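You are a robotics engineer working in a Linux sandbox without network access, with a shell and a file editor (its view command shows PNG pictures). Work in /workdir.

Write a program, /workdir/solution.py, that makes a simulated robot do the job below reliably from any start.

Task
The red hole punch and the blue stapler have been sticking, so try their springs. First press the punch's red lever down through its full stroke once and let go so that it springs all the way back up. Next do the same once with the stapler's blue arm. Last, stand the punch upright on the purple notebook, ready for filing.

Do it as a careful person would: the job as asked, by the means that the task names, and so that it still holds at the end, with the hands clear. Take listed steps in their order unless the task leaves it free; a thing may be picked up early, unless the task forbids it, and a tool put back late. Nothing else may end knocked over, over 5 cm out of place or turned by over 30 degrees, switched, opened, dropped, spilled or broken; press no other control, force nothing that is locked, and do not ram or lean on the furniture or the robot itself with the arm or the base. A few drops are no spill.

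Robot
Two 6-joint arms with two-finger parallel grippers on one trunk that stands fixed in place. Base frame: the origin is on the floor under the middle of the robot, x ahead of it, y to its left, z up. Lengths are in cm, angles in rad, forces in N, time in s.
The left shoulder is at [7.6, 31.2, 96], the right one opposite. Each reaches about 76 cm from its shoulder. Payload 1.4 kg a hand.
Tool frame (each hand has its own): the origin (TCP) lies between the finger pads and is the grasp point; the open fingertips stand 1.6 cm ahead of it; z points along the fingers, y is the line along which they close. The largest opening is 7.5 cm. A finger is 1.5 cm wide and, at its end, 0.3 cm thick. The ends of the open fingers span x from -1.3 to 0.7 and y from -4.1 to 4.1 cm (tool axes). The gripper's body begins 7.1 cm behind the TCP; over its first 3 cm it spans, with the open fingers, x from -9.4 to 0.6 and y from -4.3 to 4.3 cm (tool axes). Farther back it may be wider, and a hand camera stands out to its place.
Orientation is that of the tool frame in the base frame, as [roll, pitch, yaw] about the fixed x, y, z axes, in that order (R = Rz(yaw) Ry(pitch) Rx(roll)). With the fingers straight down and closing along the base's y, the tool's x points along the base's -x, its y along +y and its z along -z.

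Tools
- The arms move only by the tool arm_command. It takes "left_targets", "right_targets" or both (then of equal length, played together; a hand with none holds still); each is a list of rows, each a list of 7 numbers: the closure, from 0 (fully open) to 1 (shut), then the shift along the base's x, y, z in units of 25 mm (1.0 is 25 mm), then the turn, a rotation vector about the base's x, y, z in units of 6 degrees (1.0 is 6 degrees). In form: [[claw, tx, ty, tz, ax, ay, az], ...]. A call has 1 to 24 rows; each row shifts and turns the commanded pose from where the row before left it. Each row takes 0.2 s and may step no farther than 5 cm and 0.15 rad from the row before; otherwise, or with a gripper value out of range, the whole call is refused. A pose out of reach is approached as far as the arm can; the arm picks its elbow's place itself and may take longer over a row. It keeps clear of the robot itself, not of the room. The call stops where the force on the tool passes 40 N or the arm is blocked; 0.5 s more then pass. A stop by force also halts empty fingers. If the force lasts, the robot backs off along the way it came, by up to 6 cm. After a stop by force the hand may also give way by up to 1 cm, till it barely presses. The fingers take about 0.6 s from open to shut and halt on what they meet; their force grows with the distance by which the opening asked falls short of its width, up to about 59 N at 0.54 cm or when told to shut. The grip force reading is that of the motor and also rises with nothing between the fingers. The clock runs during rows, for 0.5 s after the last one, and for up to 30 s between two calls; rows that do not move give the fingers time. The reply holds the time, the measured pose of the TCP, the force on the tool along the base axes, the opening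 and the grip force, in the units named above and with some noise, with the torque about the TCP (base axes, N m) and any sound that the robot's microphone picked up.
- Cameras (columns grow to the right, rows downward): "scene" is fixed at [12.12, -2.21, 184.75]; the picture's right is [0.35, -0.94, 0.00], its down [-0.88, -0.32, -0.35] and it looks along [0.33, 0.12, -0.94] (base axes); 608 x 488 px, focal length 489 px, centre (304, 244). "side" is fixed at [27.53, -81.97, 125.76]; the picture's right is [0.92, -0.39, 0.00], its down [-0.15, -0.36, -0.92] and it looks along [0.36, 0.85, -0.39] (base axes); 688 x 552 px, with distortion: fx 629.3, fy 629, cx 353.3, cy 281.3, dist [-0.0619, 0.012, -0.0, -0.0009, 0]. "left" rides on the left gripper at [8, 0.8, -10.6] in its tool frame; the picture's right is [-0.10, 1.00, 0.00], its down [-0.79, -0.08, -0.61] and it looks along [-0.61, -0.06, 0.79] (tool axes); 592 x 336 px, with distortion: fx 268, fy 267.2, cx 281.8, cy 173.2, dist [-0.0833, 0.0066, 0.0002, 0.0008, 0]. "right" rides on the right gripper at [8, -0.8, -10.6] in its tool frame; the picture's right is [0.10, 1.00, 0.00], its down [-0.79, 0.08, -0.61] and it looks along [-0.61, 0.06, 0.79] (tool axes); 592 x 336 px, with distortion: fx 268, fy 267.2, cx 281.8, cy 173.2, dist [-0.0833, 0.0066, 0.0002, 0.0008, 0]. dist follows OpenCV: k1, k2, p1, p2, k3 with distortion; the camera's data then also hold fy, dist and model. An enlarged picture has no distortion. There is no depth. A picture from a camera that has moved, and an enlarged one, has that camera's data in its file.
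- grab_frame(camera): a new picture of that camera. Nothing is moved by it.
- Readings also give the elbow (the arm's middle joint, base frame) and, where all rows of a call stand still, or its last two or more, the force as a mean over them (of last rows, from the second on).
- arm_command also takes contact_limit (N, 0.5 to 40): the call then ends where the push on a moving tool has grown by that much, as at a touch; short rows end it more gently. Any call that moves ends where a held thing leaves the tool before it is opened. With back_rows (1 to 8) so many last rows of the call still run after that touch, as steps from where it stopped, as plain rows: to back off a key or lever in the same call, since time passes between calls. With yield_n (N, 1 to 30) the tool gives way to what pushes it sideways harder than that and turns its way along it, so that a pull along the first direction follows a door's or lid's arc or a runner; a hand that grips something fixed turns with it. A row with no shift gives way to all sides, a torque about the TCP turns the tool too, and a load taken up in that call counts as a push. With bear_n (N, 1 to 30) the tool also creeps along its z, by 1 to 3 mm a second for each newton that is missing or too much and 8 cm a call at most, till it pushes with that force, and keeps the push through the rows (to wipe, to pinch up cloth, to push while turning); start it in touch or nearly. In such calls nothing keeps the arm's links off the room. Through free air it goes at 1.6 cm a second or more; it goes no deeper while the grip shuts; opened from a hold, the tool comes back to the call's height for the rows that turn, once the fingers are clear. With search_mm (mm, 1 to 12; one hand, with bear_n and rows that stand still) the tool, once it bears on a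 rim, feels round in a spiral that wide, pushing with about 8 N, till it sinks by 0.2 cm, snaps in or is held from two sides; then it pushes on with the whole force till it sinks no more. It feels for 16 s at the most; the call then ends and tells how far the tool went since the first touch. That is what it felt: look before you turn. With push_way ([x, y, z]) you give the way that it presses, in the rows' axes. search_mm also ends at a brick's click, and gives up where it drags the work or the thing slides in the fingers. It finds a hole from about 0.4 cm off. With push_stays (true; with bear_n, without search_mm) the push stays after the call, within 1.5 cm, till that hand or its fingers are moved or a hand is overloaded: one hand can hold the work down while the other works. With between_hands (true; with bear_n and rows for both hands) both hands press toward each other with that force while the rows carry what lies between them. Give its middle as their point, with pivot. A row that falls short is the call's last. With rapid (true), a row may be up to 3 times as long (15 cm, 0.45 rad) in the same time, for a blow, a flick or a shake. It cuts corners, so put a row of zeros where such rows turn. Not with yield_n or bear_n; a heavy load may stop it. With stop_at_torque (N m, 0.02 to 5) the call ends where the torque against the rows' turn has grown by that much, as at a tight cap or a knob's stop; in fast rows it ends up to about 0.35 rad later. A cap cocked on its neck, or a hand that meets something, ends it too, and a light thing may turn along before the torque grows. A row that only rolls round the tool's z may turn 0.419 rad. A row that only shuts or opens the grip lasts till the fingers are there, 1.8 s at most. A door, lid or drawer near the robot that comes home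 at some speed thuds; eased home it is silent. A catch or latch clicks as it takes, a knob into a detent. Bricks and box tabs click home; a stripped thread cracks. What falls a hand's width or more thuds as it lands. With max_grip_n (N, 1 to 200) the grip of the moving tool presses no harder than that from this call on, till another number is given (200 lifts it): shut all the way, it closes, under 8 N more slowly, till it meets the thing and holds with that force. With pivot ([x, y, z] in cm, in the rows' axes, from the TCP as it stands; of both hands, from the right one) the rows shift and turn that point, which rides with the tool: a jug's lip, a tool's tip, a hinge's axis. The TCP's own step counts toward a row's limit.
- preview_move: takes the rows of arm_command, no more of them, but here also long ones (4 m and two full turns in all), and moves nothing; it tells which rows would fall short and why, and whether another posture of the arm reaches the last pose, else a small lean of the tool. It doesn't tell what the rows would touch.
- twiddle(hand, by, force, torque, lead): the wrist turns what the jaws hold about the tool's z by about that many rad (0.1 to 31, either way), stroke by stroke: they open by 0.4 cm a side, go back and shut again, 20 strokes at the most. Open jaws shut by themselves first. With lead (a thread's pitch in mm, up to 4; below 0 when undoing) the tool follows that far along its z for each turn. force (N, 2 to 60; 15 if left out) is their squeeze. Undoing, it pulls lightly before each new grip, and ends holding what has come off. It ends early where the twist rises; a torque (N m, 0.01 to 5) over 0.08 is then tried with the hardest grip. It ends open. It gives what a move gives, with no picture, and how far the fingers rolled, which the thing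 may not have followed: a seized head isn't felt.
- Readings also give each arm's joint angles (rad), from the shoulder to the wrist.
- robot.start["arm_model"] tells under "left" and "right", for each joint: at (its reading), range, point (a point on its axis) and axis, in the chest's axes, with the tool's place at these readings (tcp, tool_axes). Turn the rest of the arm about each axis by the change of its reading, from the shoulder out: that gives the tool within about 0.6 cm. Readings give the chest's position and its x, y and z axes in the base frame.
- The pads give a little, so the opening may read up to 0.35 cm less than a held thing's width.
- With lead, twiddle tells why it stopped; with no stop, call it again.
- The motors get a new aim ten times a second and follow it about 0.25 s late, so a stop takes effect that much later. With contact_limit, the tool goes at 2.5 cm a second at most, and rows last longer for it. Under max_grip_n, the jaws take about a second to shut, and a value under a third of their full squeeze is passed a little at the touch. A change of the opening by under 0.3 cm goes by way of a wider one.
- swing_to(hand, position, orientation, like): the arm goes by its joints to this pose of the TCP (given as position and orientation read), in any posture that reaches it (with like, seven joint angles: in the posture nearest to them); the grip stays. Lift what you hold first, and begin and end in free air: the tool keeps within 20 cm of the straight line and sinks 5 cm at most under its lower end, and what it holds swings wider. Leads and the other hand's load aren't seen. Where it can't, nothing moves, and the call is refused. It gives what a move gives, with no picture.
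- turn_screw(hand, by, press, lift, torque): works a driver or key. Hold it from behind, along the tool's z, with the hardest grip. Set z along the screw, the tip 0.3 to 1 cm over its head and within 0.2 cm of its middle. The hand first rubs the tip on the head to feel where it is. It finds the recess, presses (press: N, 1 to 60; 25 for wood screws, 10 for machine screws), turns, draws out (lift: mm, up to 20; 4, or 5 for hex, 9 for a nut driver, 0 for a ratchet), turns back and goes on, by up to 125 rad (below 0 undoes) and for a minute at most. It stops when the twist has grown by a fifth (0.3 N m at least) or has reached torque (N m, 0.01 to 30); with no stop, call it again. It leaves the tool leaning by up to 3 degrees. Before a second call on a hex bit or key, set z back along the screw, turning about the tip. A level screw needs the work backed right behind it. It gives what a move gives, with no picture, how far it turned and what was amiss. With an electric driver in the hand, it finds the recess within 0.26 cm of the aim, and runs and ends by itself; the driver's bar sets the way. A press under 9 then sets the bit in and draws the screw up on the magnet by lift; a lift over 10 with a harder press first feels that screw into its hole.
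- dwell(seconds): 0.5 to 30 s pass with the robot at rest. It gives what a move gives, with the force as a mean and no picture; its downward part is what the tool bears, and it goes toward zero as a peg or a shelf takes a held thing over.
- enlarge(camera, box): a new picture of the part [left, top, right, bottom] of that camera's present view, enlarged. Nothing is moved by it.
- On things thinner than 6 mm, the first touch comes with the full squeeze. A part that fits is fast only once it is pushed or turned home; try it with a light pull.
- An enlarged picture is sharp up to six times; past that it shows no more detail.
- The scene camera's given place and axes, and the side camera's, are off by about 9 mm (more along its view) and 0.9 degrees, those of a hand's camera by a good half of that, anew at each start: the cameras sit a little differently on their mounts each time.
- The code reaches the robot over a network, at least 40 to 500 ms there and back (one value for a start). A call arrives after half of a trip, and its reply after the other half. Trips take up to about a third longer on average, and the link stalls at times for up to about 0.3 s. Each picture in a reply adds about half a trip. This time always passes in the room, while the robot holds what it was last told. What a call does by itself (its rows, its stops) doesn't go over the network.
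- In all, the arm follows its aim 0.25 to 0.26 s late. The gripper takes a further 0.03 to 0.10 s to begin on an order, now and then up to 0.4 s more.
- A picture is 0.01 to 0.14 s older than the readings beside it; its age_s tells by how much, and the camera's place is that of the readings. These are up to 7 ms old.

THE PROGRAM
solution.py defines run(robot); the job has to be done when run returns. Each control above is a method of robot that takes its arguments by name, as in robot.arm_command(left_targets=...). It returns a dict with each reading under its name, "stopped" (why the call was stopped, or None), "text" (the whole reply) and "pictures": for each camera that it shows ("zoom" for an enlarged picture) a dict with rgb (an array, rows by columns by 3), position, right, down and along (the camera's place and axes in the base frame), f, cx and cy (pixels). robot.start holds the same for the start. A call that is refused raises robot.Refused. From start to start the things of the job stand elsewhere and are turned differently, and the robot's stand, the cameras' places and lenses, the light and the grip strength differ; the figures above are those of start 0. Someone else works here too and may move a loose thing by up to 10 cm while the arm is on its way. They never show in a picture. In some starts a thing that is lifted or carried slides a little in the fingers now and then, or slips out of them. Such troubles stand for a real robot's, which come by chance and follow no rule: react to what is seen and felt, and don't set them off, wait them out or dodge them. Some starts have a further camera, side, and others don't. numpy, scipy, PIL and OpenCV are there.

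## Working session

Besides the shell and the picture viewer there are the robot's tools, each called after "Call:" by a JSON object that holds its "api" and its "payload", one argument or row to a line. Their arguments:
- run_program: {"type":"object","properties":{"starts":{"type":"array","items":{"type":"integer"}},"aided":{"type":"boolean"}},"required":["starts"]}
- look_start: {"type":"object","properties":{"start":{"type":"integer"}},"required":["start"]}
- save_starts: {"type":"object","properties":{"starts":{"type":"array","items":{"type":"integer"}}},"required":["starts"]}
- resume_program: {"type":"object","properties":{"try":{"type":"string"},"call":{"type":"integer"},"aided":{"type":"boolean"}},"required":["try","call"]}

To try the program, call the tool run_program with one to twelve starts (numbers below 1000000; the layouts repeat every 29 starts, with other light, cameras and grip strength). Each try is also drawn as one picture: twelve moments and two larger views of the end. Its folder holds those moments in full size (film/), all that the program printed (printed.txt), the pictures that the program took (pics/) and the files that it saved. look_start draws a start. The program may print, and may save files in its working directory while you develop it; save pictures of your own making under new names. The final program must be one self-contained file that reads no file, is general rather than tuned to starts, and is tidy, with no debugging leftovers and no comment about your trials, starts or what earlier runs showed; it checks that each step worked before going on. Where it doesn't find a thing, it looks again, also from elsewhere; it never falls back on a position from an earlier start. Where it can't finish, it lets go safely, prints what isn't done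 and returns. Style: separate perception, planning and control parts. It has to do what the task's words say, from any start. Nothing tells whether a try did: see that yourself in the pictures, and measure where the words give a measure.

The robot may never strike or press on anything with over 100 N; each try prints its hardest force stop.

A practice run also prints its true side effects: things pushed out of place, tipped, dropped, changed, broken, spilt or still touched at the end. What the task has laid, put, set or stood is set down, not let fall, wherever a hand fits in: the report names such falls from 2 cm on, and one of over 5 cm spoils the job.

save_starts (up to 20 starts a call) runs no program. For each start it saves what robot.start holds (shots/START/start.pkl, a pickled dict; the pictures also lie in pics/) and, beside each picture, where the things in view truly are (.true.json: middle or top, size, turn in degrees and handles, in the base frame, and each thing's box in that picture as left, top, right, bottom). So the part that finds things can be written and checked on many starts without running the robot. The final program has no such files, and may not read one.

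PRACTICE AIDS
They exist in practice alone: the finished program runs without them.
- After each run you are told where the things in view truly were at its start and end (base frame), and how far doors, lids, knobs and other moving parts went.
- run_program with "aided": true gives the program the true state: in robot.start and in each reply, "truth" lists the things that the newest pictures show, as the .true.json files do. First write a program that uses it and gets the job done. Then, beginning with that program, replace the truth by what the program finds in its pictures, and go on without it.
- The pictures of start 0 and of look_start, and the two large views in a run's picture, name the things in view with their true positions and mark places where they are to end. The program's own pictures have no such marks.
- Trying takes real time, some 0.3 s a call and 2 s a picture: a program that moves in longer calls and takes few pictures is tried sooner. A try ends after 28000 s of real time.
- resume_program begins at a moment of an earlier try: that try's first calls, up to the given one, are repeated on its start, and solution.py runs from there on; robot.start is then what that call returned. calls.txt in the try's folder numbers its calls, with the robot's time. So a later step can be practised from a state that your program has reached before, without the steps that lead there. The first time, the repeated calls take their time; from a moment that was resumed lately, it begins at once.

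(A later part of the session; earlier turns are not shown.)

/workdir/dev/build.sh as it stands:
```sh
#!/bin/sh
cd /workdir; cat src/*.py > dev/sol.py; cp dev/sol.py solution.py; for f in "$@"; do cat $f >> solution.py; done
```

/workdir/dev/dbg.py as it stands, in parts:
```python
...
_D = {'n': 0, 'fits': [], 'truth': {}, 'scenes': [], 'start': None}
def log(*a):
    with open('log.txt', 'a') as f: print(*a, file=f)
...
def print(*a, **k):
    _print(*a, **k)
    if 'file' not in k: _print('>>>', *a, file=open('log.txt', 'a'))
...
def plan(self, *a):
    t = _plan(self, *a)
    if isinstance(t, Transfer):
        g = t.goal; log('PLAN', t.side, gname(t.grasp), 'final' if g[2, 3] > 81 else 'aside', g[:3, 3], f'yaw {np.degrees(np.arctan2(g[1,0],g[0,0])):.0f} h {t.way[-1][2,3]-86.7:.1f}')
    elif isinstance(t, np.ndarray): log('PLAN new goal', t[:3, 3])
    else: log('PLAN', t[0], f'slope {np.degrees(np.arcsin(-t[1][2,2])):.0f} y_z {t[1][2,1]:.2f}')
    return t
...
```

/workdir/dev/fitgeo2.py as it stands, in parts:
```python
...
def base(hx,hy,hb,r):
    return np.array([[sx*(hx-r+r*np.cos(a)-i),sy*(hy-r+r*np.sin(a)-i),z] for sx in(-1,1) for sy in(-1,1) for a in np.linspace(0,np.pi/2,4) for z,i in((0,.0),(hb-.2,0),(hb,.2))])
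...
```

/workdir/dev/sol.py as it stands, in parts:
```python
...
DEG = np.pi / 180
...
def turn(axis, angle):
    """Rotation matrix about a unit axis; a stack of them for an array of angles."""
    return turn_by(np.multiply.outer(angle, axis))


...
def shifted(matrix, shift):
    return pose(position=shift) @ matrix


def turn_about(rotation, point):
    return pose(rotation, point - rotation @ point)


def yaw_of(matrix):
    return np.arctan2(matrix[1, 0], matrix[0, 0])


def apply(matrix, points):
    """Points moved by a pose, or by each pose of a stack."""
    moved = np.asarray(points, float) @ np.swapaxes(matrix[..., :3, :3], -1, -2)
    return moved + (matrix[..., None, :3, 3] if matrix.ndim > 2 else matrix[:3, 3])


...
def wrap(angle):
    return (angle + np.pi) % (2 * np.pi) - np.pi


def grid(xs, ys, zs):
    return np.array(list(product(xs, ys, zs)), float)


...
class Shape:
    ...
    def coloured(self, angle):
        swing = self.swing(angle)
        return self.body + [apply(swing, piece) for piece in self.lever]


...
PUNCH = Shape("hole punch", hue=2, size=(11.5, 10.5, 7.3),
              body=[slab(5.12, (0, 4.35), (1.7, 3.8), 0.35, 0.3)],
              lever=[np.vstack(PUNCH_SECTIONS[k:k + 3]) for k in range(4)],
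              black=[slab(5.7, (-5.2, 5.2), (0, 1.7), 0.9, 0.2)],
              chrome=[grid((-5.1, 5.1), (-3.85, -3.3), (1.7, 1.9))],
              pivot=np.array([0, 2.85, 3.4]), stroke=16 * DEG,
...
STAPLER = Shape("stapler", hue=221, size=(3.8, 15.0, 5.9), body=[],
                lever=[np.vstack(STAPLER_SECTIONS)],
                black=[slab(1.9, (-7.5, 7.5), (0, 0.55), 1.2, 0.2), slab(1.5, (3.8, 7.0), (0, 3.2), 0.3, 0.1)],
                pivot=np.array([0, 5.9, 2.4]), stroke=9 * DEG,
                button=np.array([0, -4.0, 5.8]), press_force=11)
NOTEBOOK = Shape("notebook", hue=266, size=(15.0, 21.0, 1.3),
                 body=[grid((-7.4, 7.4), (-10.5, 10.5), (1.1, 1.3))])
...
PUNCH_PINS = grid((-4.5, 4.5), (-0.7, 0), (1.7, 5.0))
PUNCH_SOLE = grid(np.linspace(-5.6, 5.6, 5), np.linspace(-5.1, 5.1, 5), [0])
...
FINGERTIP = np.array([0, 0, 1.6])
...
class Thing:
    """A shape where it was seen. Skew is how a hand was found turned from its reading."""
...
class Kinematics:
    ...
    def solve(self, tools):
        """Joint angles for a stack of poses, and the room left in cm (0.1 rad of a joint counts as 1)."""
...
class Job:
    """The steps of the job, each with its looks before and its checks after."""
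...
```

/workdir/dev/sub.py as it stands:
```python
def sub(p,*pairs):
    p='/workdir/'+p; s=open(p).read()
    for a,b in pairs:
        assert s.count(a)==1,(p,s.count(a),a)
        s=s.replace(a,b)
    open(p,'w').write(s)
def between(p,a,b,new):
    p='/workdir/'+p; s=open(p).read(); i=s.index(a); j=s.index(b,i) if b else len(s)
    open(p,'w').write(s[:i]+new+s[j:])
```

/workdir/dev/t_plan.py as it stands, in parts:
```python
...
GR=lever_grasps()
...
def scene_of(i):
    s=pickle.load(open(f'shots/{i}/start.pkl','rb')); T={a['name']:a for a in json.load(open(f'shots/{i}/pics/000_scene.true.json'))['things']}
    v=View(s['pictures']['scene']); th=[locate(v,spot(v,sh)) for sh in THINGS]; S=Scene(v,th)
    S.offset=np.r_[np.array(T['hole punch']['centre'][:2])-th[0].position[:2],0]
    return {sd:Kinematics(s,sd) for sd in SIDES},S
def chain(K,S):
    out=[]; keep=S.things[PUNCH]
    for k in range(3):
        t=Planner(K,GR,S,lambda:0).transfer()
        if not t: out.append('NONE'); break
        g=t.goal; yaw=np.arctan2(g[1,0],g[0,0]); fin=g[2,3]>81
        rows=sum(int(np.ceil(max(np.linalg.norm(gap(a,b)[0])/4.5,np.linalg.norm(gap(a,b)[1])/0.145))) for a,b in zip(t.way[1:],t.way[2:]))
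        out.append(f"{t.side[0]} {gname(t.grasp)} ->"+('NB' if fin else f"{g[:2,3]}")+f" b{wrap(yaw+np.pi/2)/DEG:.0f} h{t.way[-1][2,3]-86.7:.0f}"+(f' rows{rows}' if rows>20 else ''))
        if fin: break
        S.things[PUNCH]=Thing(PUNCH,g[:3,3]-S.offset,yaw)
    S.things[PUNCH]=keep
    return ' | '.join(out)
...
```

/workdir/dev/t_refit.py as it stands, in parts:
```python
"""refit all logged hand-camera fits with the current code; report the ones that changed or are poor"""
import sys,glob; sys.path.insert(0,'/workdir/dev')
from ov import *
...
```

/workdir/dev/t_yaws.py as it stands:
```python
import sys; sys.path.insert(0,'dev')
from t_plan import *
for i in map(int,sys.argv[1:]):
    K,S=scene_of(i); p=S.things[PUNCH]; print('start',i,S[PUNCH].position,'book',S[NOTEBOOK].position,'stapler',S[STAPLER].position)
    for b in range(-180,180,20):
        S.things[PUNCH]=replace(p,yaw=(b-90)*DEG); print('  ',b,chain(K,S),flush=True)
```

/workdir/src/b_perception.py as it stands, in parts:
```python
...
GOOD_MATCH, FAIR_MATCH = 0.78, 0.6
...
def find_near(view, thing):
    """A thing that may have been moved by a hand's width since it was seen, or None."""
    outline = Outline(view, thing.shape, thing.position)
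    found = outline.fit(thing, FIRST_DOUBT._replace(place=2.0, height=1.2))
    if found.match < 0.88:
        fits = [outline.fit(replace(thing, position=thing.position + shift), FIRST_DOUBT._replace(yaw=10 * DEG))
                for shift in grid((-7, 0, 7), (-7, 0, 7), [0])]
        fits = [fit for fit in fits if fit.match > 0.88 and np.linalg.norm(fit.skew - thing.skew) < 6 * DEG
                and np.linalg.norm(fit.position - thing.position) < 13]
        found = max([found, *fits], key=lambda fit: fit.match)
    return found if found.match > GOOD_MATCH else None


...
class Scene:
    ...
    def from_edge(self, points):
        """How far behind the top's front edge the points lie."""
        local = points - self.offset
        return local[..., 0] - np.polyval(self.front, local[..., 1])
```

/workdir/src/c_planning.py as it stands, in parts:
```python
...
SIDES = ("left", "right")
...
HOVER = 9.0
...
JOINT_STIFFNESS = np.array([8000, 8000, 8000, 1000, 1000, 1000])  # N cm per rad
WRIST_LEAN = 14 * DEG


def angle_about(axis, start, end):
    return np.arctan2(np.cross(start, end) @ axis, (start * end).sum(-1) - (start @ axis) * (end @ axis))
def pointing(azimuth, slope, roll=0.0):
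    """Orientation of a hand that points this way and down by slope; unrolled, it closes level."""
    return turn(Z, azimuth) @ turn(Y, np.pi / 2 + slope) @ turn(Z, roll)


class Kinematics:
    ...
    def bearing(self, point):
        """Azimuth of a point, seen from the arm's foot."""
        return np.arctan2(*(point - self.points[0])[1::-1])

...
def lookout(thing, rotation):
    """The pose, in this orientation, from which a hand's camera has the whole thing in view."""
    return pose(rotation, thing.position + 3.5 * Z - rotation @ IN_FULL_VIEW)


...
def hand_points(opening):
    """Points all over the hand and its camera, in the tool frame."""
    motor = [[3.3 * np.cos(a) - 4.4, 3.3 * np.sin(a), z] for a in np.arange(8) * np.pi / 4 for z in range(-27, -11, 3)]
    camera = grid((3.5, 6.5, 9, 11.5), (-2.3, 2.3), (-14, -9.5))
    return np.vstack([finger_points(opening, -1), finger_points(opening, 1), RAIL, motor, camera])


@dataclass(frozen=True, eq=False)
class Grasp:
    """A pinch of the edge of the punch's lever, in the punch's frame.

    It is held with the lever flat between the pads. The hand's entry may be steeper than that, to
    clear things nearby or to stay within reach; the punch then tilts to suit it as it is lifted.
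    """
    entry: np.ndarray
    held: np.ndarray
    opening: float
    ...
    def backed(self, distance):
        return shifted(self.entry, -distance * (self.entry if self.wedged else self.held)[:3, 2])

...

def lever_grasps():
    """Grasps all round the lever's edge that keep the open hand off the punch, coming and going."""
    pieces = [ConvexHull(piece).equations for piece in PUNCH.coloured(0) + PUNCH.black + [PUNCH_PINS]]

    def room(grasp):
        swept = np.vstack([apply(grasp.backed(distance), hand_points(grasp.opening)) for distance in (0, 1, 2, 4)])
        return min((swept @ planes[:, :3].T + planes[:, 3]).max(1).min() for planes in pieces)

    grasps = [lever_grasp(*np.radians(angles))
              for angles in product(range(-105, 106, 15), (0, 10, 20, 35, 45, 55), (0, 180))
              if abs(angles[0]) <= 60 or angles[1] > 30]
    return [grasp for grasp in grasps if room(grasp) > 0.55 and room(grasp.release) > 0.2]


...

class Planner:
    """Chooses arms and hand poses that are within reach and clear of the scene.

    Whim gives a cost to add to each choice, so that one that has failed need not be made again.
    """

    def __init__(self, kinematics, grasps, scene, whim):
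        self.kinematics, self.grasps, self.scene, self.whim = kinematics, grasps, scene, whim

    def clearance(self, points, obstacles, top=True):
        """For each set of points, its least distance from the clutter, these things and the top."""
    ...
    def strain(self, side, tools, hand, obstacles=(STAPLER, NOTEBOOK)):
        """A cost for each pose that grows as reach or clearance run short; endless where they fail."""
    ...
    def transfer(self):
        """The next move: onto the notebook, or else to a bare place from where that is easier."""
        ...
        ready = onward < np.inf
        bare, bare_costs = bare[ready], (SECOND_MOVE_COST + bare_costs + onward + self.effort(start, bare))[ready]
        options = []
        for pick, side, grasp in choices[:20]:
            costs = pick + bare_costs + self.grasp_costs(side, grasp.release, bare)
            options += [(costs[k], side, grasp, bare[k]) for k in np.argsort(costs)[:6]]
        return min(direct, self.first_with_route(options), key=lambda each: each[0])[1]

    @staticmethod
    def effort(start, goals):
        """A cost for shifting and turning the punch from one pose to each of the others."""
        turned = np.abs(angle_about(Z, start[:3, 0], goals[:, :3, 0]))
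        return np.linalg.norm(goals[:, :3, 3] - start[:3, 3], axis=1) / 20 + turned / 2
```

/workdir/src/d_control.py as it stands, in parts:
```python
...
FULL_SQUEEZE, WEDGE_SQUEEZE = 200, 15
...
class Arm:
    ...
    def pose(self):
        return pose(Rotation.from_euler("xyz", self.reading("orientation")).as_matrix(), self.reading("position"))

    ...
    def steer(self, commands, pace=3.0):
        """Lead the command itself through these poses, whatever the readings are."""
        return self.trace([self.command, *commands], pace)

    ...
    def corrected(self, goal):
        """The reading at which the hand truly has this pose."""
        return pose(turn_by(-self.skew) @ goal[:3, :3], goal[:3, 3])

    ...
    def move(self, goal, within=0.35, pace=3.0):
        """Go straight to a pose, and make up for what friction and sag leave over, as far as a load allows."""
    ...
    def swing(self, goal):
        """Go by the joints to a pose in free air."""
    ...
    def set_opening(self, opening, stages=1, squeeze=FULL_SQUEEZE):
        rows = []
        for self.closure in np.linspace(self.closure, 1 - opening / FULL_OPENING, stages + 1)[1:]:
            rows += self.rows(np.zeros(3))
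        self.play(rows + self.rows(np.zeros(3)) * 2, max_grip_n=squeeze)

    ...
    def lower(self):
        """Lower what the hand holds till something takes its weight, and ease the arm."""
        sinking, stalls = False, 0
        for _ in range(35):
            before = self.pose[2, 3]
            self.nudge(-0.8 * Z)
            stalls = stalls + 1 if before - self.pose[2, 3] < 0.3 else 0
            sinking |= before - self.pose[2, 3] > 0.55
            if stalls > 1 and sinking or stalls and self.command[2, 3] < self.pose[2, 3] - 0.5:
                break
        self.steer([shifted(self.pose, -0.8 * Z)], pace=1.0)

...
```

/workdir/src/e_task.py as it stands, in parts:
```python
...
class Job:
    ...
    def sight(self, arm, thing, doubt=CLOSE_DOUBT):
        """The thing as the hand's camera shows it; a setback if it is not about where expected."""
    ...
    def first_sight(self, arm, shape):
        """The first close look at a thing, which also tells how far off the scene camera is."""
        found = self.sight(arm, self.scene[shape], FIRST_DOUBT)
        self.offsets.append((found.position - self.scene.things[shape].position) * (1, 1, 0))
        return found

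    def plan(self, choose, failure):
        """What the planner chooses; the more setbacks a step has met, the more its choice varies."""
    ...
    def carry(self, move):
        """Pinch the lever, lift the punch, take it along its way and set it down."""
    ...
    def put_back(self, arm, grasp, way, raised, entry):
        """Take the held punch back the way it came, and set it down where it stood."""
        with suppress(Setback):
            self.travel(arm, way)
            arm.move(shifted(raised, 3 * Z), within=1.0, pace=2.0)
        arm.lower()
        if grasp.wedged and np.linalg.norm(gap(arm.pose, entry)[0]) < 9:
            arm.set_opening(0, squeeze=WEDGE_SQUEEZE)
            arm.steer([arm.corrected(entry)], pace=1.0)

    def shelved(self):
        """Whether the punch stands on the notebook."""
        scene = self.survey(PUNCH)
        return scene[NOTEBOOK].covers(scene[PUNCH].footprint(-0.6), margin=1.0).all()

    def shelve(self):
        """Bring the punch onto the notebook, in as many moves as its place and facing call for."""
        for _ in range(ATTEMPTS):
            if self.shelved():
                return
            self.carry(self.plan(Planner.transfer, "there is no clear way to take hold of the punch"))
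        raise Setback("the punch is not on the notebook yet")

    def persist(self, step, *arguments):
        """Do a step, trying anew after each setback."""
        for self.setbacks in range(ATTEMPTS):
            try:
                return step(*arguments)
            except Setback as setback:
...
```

```bash
cd /workdir && cat > /tmp/e5.py <<'EOF'
import sys; sys.path.insert(0,'/workdir/dev')
from sub import *
sub('src/b_perception.py',
("    if found.match < 0.88:\n","    if found.match < GOOD_MATCH:\n"))
sub('src/d_control.py',("self.steer([shifted(self.pose, -0.8 * Z)], pace=1.0)","self.steer([shifted(self.pose, -0.3 * Z)], pace=1.0)"))
sub('src/e_task.py',
("""            arm.steer([arm.corrected(entry)], pace=1.0)
""","""            arm.steer([arm.corrected(entry)], pace=1.0)
            arm.set_opening(grasp.opening, stages=5, squeeze=WEDGE_SQUEEZE)

    def shove(self, push):
        \"\"\"Turn the punch where it stands, with the shut fingers against a corner of its base.\"\"\"
        arm, punch = self.arms[push.side], self.scene[PUNCH]
        arm.swing(lookout(punch, (punch.pose @ push.way[0])[:3, :3]))
        punch = self.first_sight(arm, PUNCH)
        arm.set_opening(0)
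        for height, within in ((HOVER, 1.0), (3.5, 0.5)):
            arm.move(shifted(punch.pose @ push.way[0], height * Z), within)
            punch = self.sight(arm, punch)
        way = punch.pose @ push.way
        try:
            arm.move(way[0], pace=1.2)
            for station in way[1:]:
                arm.move(station, within=0.6, pace=0.8)
        finally:
            arm.steer([shifted(arm.corrected(way[-2]), height * Z) for height in (1, HOVER)], pace=1.5)
"""),
("""            self.carry(self.plan(Planner.transfer, "there is no clear way to take hold of the punch"))
""","""            move = self.plan(lambda planner: planner.transfer() or planner.push(), "cannot get at the punch")
            (self.shove if isinstance(move, Push) else self.carry)(move)
"""))
sub('src/c_planning.py',
("""def lever_grasps():
    \"\"\"Grasps all round the lever's edge that keep the open hand off the punch, coming and going.\"\"\"
    pieces = [ConvexHull(piece).equations for piece in PUNCH.coloured(0) + PUNCH.black + [PUNCH_PINS]]

    def room(grasp):
        swept = np.vstack([apply(grasp.backed(distance), hand_points(grasp.opening)) for distance in (0, 1, 2, 4)])
        return min((swept @ planes[:, :3].T + planes[:, 3]).max(1).min() for planes in pieces)
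""","""def from_punch(points):
    \"\"\"The least distance of these points, given in the punch's frame, from the punch.\"\"\"
    return min((points @ planes[:, :3].T + planes[:, 3]).max(-1).min() for planes in PUNCH_FACES)


def lever_grasps():
    \"\"\"Grasps all round the lever's edge that keep the open hand off the punch, coming and going.\"\"\"
    def room(grasp):
        tools = np.array([grasp.backed(distance) for distance in (0, 1, 2, 4)])
        return from_punch(apply(tools, hand_points(grasp.opening)))
"""),
("WRIST_LEAN = 14 * DEG\n","WRIST_LEAN = 14 * DEG\nPUSH_TURNS = np.radians([0, 10, 20, 30])\nPUNCH_FACES = [ConvexHull(piece).equations for piece in PUNCH.coloured(0) + PUNCH.black + [PUNCH_PINS]]\n"),
("""class Planner:
""","""@dataclass(frozen=True, eq=False)
class Push:
    \"\"\"A push that turns the punch: the arm, and the hand's poses in the frame in which the punch now stands.\"\"\"
    side: str
    way: np.ndarray


class Planner:
"""),
("""    @staticmethod
    def effort(""","""    def push(self):
        \"\"\"A push at a corner of the base that turns the punch about the far corner, lever toward the robot.\"\"\"
        punch, hand, options = self.scene[PUNCH], hand_points(0), []
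        stem = hand[hand[:, 2] < 0]
        for corner, sense in product(grid((-5.7, 5.7), (-5.2, 5.2), [0]), (-1, 1)):
            inward, along = sorted(-np.diag(np.sign(corner))[:2], key=lambda way: -sense * np.cross(corner, way)[2])
            turns = np.array([turn_about(turn(Z, sense * angle), -corner) for angle in PUSH_TURNS])
            contact = corner + 1.7 * along - 0.3 * inward + Z
            tips = np.vstack([contact - 1.5 * inward, apply(turns[1:], [contact])[:, 0]])
            end = punch.pose @ turns[-1]
            clear = self.clearance(apply(end, PUNCH_SOLE), (STAPLER, NOTEBOOK), top=False)
            gain = abs(wrap(punch.yaw + np.pi / 2)) - abs(wrap(yaw_of(end) + np.pi / 2))
            if gain < -0.3 or self.scene.from_edge(end[:3, 3]) < 5:
                continue
            merit = 12 * gain + (punch.position - end[:3, 3])[0] / 3 - max(2 - clear, 0) ** 2
            for side, slope, veer in product(SIDES, range(40, 75, 10), range(-40, 41, 20)):
                rotation = pointing(self.kinematics[side].bearing(punch.position) + veer * DEG, slope * DEG)
                local = punch.pose[:3, :3].T @ rotation
                way = np.array([pose(local, tip - local @ FINGERTIP) for tip in tips])
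                tools = punch.pose @ way
                tools = np.array([*tools, shifted(tools[0], HOVER * Z), lookout(punch, rotation)])
                cost = self.strain(side, shifted(tools, Z), stem).max()
                if cost < np.inf and from_punch(apply(np.linalg.inv(turns) @ way, stem)) > 0.1:
                    options.append((cost + abs(veer) / 40 + abs(slope - 55) / 20 + self.whim() - merit, Push(side, way)))
        return min(options, key=lambda option: option[0], default=(np.inf, None))[1]

    @staticmethod
    def effort("""))
sub('dev/t_plan.py',
("    for k in range(3):\n        t=Planner(K,GR,S,lambda:0).transfer()\n","""    for k in range(5):
        t=Planner(K,GR,S,lambda:0).transfer()
        if not t and (p:=Planner(K,GR,S,lambda:0).push()):
            tips=apply(p.way,[FINGERTIP])[:,0]; corner=np.sign(tips[0])*(5.7,5.2,0); sense=np.sign(np.cross(tips[0],tips[-1]-tips[0])[2])
            g=S[PUNCH].pose@turn_about(turn(Z,sense*PUSH_TURNS[-1]),-corner); S.things[PUNCH]=Thing(PUNCH,g[:3,3]-S.offset,yaw_of(g))
            out.append(f"push {p.side[0]} {corner[:2]} s{np.degrees(np.arcsin(-p.way[0][2,2])):.0f} ->{g[:2,3]} b{wrap(yaw_of(g)+np.pi/2)/DEG:.0f}"); continue
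"""))
sub('dev/t_yaws.py',("range(-180,180,20)","(-180,-160,-140,-120,-100,120,140,160)"))
sub('dev/dbg.py',("    elif isinstance(t, np.ndarray)","    elif isinstance(t, Push): log('PLAN push', t.side, *apply(t.way, [FINGERTIP])[[0, -1], 0], t.way[0][:3, 2])\n    elif isinstance(t, np.ndarray)"))
EOF
python3 /tmp/e5.py; sh dev/build.sh dev/dbg.py; (python3 dev/t_yaws.py 2 3 > /tmp/y1.txt &  python3 dev/t_yaws.py 7 13 > /tmp/y2.txt; wait); cat /tmp/y1.txt /tmp/y2.txt
```

```text
start 2 [66.7 22.7 80. ] book [ 65.7 -22.9  80. ] stapler [64.1  9.9 80. ]
   -180 push l [-5.7  5.2] s50 ->[64.5 26.1] b150 | l d-105/m45/u ->NB b50 h16
   -160 push l [5.7 5.2] s50 ->[65.8 18.8] b-130 | l d75/m35/n ->NB b-100 h16
   -140 push l [5.7 5.2] s50 ->[67.2 18.7] b-110 | l d75/m35/n ->NB b-100 h16
   -120 l d90/m45/n ->NB b-110 h16
   -100 l d75/m45/n ->NB b-100 h16
   120 l d-105/m55/u ->NB b50 h16
   140 push l [-5.7  5.2] s50 ->[67.2 26.7] b110 | l d-90/m35/u ->NB b40 h16
   160 push l [-5.7  5.2] s50 ->[65.8 26.6] b130 | l d-90/m45/u ->NB b40 h16
start 3 [53.4 26.9 80. ] book [ 56.4 -21.1  80. ] stapler [58.8  9.7 80. ]
   -180 push l [-5.7  5.2] s50 ->[56.9 25.1] b-150 | push l [5.7 5.2] s50 ->[56.8 21.1] b-120 | l d59/m45/n ->NB b-90 h16
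   -160 push l [5.7 5.2] s50 ->[52.5 23. ] b-130 | l d59/m45/n ->NB b-90 h16
   -140 push l [5.7 5.2] s50 ->[53.9 22.9] b-110 | l d90/m35/n ->NB b-120 h16
   -120 l d105/m35/n ->NB b-110 h16
   -100 l d90/m35/n ->NB b-120 h16
   120 r d-59/m10/n ->NB b30 h16
   140 l d-90/m45/u ->NB b40 h16
   160 l d-105/m55/u ->NB b50 h16
start 7 [69.2 24.6 80. ] book [ 65.9 -27.   80. ] stapler [63.9  4.9 80. ]
   -180 push l [-5.7  5.2] s50 ->[67. 28.] b150 | NONE
   -160 NONE
   -140 push l [5.7 5.2] s50 ->[69.7 20.6] b-110 | push l [5.7 5.2] s50 ->[72.1 17.5] b-80 | l d75/m35/n ->NB b-100 h16
   -120 push l [5.7 5.2] s50 ->[71.  21.1] b-90 | l d90/m45/n ->NB b-100 h16
   -100 push l [5.7 5.2] s50 ->[72.1 21.9] b-70 | l d90/m35/n ->NB b-100 h16
   120 NONE
   140 push l [-5.7  5.2] s50 ->[69.7 28.6] b110 | l d-75/m35/u ->[59.7 16.6] b90 h13 | r d-44/m0/n ->NB b40 h16
   160 push l [-5.7  5.2] s50 ->[68.3 28.5] b130 | l d-90/m35/u ->[60.3 16.5] b105 h13 | r d-59/m0/n ->NB b30 h16
start 13 [54.3 20.7 80. ] book [ 58.  -19.3  80. ] stapler [58.9 10.  80. ]
   -180 push l [5.7 5.2] s50 ->[57.8 22.5] b150 | push l [-5.7  5.2] s50 ->[57.7 26.5] b120 | l d-75/m35/u ->NB b50 h16
   -160 l d90/m35/n ->NB b-100 h16
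   -140 l d75/m45/n ->NB b-100 h16
   -120 l d44/m35/n ->NB b-50 h16
   -100 l d75/m35/n ->NB b-100 h16
   120 r d-75/m35/n ->NB b40 h16
   140 push l [-5.7  5.2] s50 ->[54.8 24.7] b110 | r d-59/m10/n ->NB b30 h16
   160 push l [-5.7  5.2] s50 ->[53.4 24.6] b130 | l d-75/m45/u ->NB b50 h16
```

```bash
cd /workdir && cat > /tmp/tp.py <<'EOF'
import sys; sys.path.insert(0,'dev')
from t_plan import *
K,S=scene_of(7)
for b in (120,-160):
    S.things[PUNCH]=replace(S.things[PUNCH],yaw=(b-90)*DEG); P=Planner(K,GR,S,lambda:0); punch=S[PUNCH]; hand=hand_points(0); stem=hand[hand[:,2]<0]; print('beta',b)
    for corner, sense in product(grid((-5.7, 5.7), (-5.2, 5.2), [0]), (-1, 1)):
        inward, along = sorted(-np.diag(np.sign(corner))[:2], key=lambda way: -sense * np.cross(corner, way)[2])
        turns = np.array([turn_about(turn(Z, sense * angle), -corner) for angle in PUSH_TURNS])
        contact = corner + 1.7 * along - 0.3 * inward + Z
        tips = np.vstack([contact - 1.5 * inward, apply(turns[1:], [contact])[:, 0]])
        end = punch.pose @ turns[-1]; gain = abs(wrap(punch.yaw + np.pi / 2)) - abs(wrap(yaw_of(end) + np.pi / 2))
        if gain<-0.3: continue
        o=[]
        for side, slope, veer in product(['left'], range(35, 75, 5), range(-40, 41, 20)):
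            rotation = pointing(K[side].bearing(punch.position) + veer * DEG, slope * DEG); local = punch.pose[:3, :3].T @ rotation
            way = np.array([pose(local, tip - local @ FINGERTIP) for tip in tips]); tools = punch.pose @ way
            tools = np.array([*tools, shifted(tools[0], HOVER * Z), lookout(punch, rotation)])
            room=K[side].solve(shifted(tools,Z))[1].min(); cl=P.clearance(apply(shifted(tools,Z),stem),(STAPLER,NOTEBOOK)).min(); fp=from_punch(apply(np.linalg.inv(turns) @ way, stem))
            if room>1: o.append((round(fp,2),slope,veer,round(room,1),round(cl,1)))
        print(corner,inward,np.array(sorted(o)[-3:]).tolist())
EOF
python3 /tmp/tp.py
```

```text
beta 120
[-5.7 -5.2  0. ] [-0.  1. -0.] [[-0.07, 35.0, 0.0, 5.3, -1.0], [0.24, 40.0, 20.0, 1.5, 0.3], [0.39, 35.0, 20.0, 3.4, -1.0]]
[-5.7  5.2  0. ] [ 1. -0. -0.] [[1.0, 35.0, -40.0, 6.5, -1.0], [1.07, 35.0, -20.0, 10.7, -0.1], [1.18, 35.0, 0.0, 10.1, 0.0]]
[ 5.7 -5.2  0. ] [-1. -0. -0.] []
[5.7 5.2 0. ] [-0. -1. -0.] [[-0.25, 35.0, 0.0, 1.3, -1.0]]
beta -160
[-5.7 -5.2  0. ] [-0.  1. -0.] []
[-5.7 -5.2  0. ] [ 1. -0. -0.] []
[-5.7  5.2  0. ] [ 1. -0. -0.] [[0.17, 35.0, 0.0, 6.0, -1.0], [0.42, 40.0, 20.0, 2.1, 0.3], [0.54, 35.0, 20.0, 4.0, -1.0]]
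[-5.7  5.2  0. ] [-0. -1. -0.] [[0.99, 40.0, 0.0, 2.1, 0.3], [1.0, 35.0, 0.0, 3.9, -1.0], [1.52, 35.0, 20.0, 2.1, -1.0]]
[ 5.7 -5.2  0. ] [-1. -0. -0.] []
[ 5.7 -5.2  0. ] [-0.  1. -0.] [[-0.31, 35.0, 20.0, 1.3, -1.0], [-0.27, 35.0, 0.0, 1.8, -1.0]]
[5.7 5.2 0. ] [-0. -1. -0.] [[1.58, 40.0, 0.0, 8.7, 0.0], [1.65, 35.0, 20.0, 10.2, -1.0], [1.78, 35.0, 0.0, 10.1, -0.1]]
[5.7 5.2 0. ] [-1. -0. -0.] [[1.06, 35.0, 0.0, 10.1, 0.0], [1.13, 35.0, -20.0, 10.5, 0.0], [1.15, 35.0, -40.0, 6.4, -1.0]]
```

```bash
cd /workdir && cat > /tmp/e6.py <<'EOF'
import sys; sys.path.insert(0,'/workdir/dev')
from sub import *
between('src/c_planning.py','    def push(self','    @staticmethod\n    def effort(','''    def pushes(self, tips, turns):
        """Ways, with their costs, to lead the shut fingertips along these points while the punch turns so."""
        punch, stem = self.scene[PUNCH], hand_points(0)[hand_points(0)[:, 2] < 0]
        for side, slope, veer, roll in product(SIDES, range(35, 75, 10), range(-40, 41, 20), range(-90, 91, 45)):
            rotation = pointing(self.kinematics[side].bearing(punch.position) + veer * DEG, slope * DEG, roll * DEG)
            local = punch.pose[:3, :3].T @ rotation
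            way = np.array([pose(local, tip - local @ FINGERTIP) for tip in tips])
            tools = [*(punch.pose @ way), shifted(punch.pose @ way[0], HOVER * Z), lookout(punch, rotation)]
            cost = self.strain(side, np.array(tools), stem).max()
            if cost < np.inf and from_punch(apply(np.linalg.inv(turns) @ way, stem)) > 0.1:
                yield cost + abs(veer) / 40 + abs(slope - 55) / 20 + abs(roll) / 90 + self.whim(), Push(side, way)

    def push(self):
        """A push at a corner of the base that turns the punch about the far corner, lever toward the robot."""
        punch, options = self.scene[PUNCH], []
        for corner, sense in product(grid((-5.7, 5.7), (-5.2, 5.2), [0]), (-1, 1)):
            inward, along = sorted(-np.diag(np.sign(corner))[:2], key=lambda way: -sense * np.cross(corner, way)[2])
            turns = np.array([turn_about(turn(Z, sense * angle), -corner) for angle in PUSH_TURNS])
            contact = corner + 1.7 * along - 0.3 * inward + Z
            tips = np.vstack([contact - 1.5 * inward, apply(turns[1:], [contact])[:, 0]])
            end = punch.pose @ turns[-1]
            gain = abs(wrap(punch.yaw + np.pi / 2)) - abs(wrap(yaw_of(end) + np.pi / 2))
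            if gain > -0.3 and self.scene.from_edge(end[:3, 3]) > 5:
                clear = self.clearance(apply(end, PUNCH_SOLE), (STAPLER, NOTEBOOK), top=False)
                merit = 12 * gain + (punch.position - end[:3, 3])[0] / 3 - max(2 - clear, 0) ** 2
                options += [(cost - merit, push) for cost, push in self.pushes(tips, turns)]
        return min(options, key=lambda option: option[0], default=(np.inf, None))[1]

''')
sub('dev/t_plan.py',("s{np.degrees(np.arcsin(-p.way[0][2,2])):.0f} ->","s{np.degrees(np.arcsin(-p.way[0][2,2])):.0f}/{p.way[0][2,1]:.1f} ->"))
EOF
python3 /tmp/e6.py; sh dev/build.sh dev/dbg.py; (python3 dev/t_yaws.py 2 5 > /tmp/y1.txt &  python3 dev/t_yaws.py 7 10 > /tmp/y2.txt; wait); cat /tmp/y1.txt /tmp/y2.txt
```

```text
start 2 [66.7 22.7 80. ] book [ 65.7 -22.9  80. ] stapler [64.1  9.9 80. ]
   -180 push l [-5.7  5.2] s55/0.0 ->[64.5 26.1] b150 | l d-105/m45/u ->NB b50 h16
   -160 push l [5.7 5.2] s55/0.0 ->[65.8 18.8] b-130 | l d75/m35/n ->NB b-100 h16
   -140 push l [5.7 5.2] s55/0.0 ->[67.2 18.7] b-110 | l d75/m35/n ->NB b-100 h16
   -120 l d90/m45/n ->NB b-110 h16
   -100 l d75/m45/n ->NB b-100 h16
   120 l d-105/m55/u ->NB b50 h16
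   140 push l [-5.7  5.2] s55/0.0 ->[67.2 26.7] b110 | l d-90/m35/u ->NB b40 h16
   160 push l [-5.7  5.2] s55/0.0 ->[65.8 26.6] b130 | l d-90/m45/u ->NB b40 h16
start 5 [61.5 31.5 80. ] book [ 60.6 -16.9  80. ] stapler [64.1 15.  80. ]
   -180 push l [5.7 5.2] s55/0.4 ->[59.3 28.1] b-150 | l d90/m55/n ->NB b-130 h16
   -160 push l [5.7 5.2] s55/0.0 ->[60.6 27.6] b-130 | l d75/m55/n ->NB b-120 h16
   -140 push l [5.7 5.2] s55/0.0 ->[62.  27.5] b-110 | l d90/m35/n ->NB b-130 h16
   -120 push l [5.7 5.2] s55/0.0 ->[63.3 28. ] b-90 | l d90/m35/n ->NB b-130 h16
   -100 l d90/m35/n ->NB b-130 h16
   120 l d-59/m35/u ->NB b10 h16
   140 l d-90/m45/u ->NB b30 h16
   160 l d-105/m45/u ->NB b70 h16
start 7 [69.2 24.6 80. ] book [ 65.9 -27.   80. ] stapler [63.9  4.9 80. ]
   -180 push l [-5.7  5.2] s45/0.0 ->[67. 28.] b150 | push l [-5.7  5.2] s35/0.8 ->[66.9 32. ] b120 | l d-75/m35/u ->[58.9 16. ] b90 h16 | r d-44/m0/n ->NB b40 h16
   -160 push l [-5.7  5.2] s45/0.7 ->[73.2 24.1] b-130 | push l [5.7 5.2] s55/0.6 ->[74.4 20.3] b-100 | push l [5.7 5.2] s45/-0.7 ->[77.3 17.6] b-70 | l d59/m0/n ->NB b-80 h16
   -140 push l [5.7 5.2] s55/0.0 ->[69.7 20.6] b-110 | push l [5.7 5.2] s45/-0.5 ->[72.1 17.5] b-80 | l d75/m35/n ->NB b-100 h16
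   -120 push l [5.7 5.2] s55/0.0 ->[71.  21.1] b-90 | l d90/m45/n ->NB b-100 h16
   -100 push l [5.7 5.2] s45/0.5 ->[72.1 21.9] b-70 | l d90/m35/n ->NB b-100 h16
   120 push l [-5.7 -5.2] s45/0.5 ->[65.8 26.8] b90 | l d-44/m20/u ->[59.8 20.8] b60 h16 | r d-29/m0/n ->NB b30 h16
   140 push l [-5.7  5.2] s45/0.5 ->[69.7 28.6] b110 | l d-75/m35/u ->[59.7 16.6] b90 h13 | r d-44/m0/n ->NB b40 h16
   160 push l [-5.7  5.2] s55/0.0 ->[68.3 28.5] b130 | l d-90/m35/u ->[60.3 16.5] b105 h13 | r d-59/m0/n ->NB b30 h16
start 10 [66.7 17.7 80. ] book [ 59.7 -24.6  80. ] stapler [59.2  5.  80. ]
   -180 push l [5.7 5.2] s55/0.0 ->[64.5 14.3] b-150 | l d90/m35/n ->NB b-100 h16
   -160 push l [5.7 5.2] s55/0.0 ->[65.8 13.8] b-130 | l d75/m35/n ->NB b-100 h16
   -140 push l [5.7 5.2] s55/0.0 ->[67.2 13.7] b-110 | l d90/m35/n ->NB b-100 h16
   -120 l d90/m55/n ->NB b-100 h16
   -100 l d90/m55/n ->NB b-100 h16
   120 push l [-5.7  5.2] s55/0.0 ->[68.5 21.2] b90 | l d-75/m35/u ->NB b40 h16
   140 push l [-5.7  5.2] s55/0.0 ->[67.2 21.7] b110 | l d-90/m35/u ->NB b50 h16
   160 push l [-5.7  5.2] s55/0.0 ->[65.8 21.6] b130 | l d-90/m35/u ->NB b50 h16
```

```bash
cd /workdir && cat > dev/x3.py <<'EOF'

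_transfer = Planner.transfer
def transfer(self):
    _D['forced'] = _D.get('forced', 0) + 1
    return None if _D['forced'] <= 2 else _transfer(self)
Planner.transfer = transfer
Job.press = lambda self, shape: None
EOF
sh dev/build.sh dev/dbg.py dev/x3.py
```

```text
(no output)
```

Call:
{"api": "run_program", "payload": {
  "starts": [2,10],
  "aided": true
}}

```text
start 2: the program ran to its end; ended at 112 s after 84 calls; force stops 0; side effects: none; picture: runs/023_start2/film.png
truly, at the start (base frame, cm): hole punch lever middle [67.4, 23.5, 85.8], turned to -0.0 degrees (shut 0.0, open 16.0); stapler arm middle [64.1, 10.0, 84.1], turned to -0.0 degrees (shut 0.0, open 9.0); hole punch middle [66.7, 22.7, 81.9], turned 137.0 degrees; notebook middle [65.5, -23.1, 80.6], turned 89.0 degrees; sponge middle [63.7, -40.0, 81.6]; mug middle [65.7, -3.0, 84.7], turned 150.0 degrees; spray bottle middle [81.7, -38.0, 93.5], turned -90.0 degrees; spray bottle trigger middle [81.7, -34.3, 102.5], turned to -0.0 degrees (shut 0.0, open 20.0)
truly, at the end (base frame, cm): hole punch lever middle [64.0, -21.3, 87.1], turned to -0.0 degrees (shut 0.0, open 16.0); stapler arm middle [64.1, 10.0, 84.1], turned to -0.0 degrees (shut 0.0, open 9.0); hole punch middle [63.6, -22.2, 83.2], turned 153.0 degrees; notebook middle [65.5, -23.1, 80.6], turned 89.0 degrees
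truly, parts that move: hole punch lever turns from 0 (shut) to 16 (open) degrees: -0 at the start, -0 to 4.2 on the way, -0 at the end; stapler arm turns from 0 (shut) to 9 (open) degrees: -0 at the start, -0 to -0 on the way, -0 at the end; spray bottle trigger turns from 0 (shut) to 20 (open) degrees: -0 at the start, -0 to -0 on the way, -0 at the end; top sideboard drawer slides from 0 (shut) to 308 (open) mm: 0 at the start, 0 to 0 on the way, 0 at the end; middle sideboard drawer slides from 0 (shut) to 308 (open) mm: 0 at the start, 0 to 0 on the way, 0 at the end
Done.

start 10: the program ran to its end; ended at 205 s after 115 calls; force stops 0; side effects: none; picture: runs/023_start10/film.png
truly, at the start (base frame, cm): hole punch lever middle [66.6, 16.7, 85.8], turned to -0.0 degrees (shut 0.0, open 16.0); stapler arm middle [59.1, 5.0, 84.1], turned to -0.0 degrees (shut 0.0, open 9.0); hole punch middle [66.7, 17.7, 81.9], turned -7.0 degrees; notebook middle [59.8, -25.1, 80.6], turned 100.0 degrees; mug middle [60.7, -8.0, 84.7], turned 150.0 degrees
truly, at the end (base frame, cm): hole punch lever middle [59.1, -25.5, 87.1], turned to -0.0 degrees (shut 0.0, open 16.0); stapler arm middle [59.1, 5.0, 84.1], turned to -0.0 degrees (shut 0.0, open 9.0); hole punch middle [59.8, -24.8, 83.2], turned -46.0 degrees; notebook middle [59.8, -25.1, 80.6], turned 99.0 degrees; sponge middle [58.7, -45.0, 81.6]
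truly, parts that move: hole punch lever turns from 0 (shut) to 16 (open) degrees: -0 at the start, -0 to 5.9 on the way, -0 at the end; stapler arm turns from 0 (shut) to 9 (open) degrees: -0 at the start, -0 to -0 on the way, -0 at the end; top sideboard drawer slides from 0 (shut) to 308 (open) mm: 0 at the start, 0 to 0 on the way, 0 at the end; spray bottle trigger turns from 0 (shut) to 20 (open) degrees: -0 at the start, -0 to -0 on the way, -0 at the end
Trying again: the hole punch is not to be seen where it was
Trying again: the left hand did not get where it was sent
Trying again: the left arm stopped: stopped in row 1 (left hand): the held thing left the tool; the commanded pose is now the measured one
Done.
```

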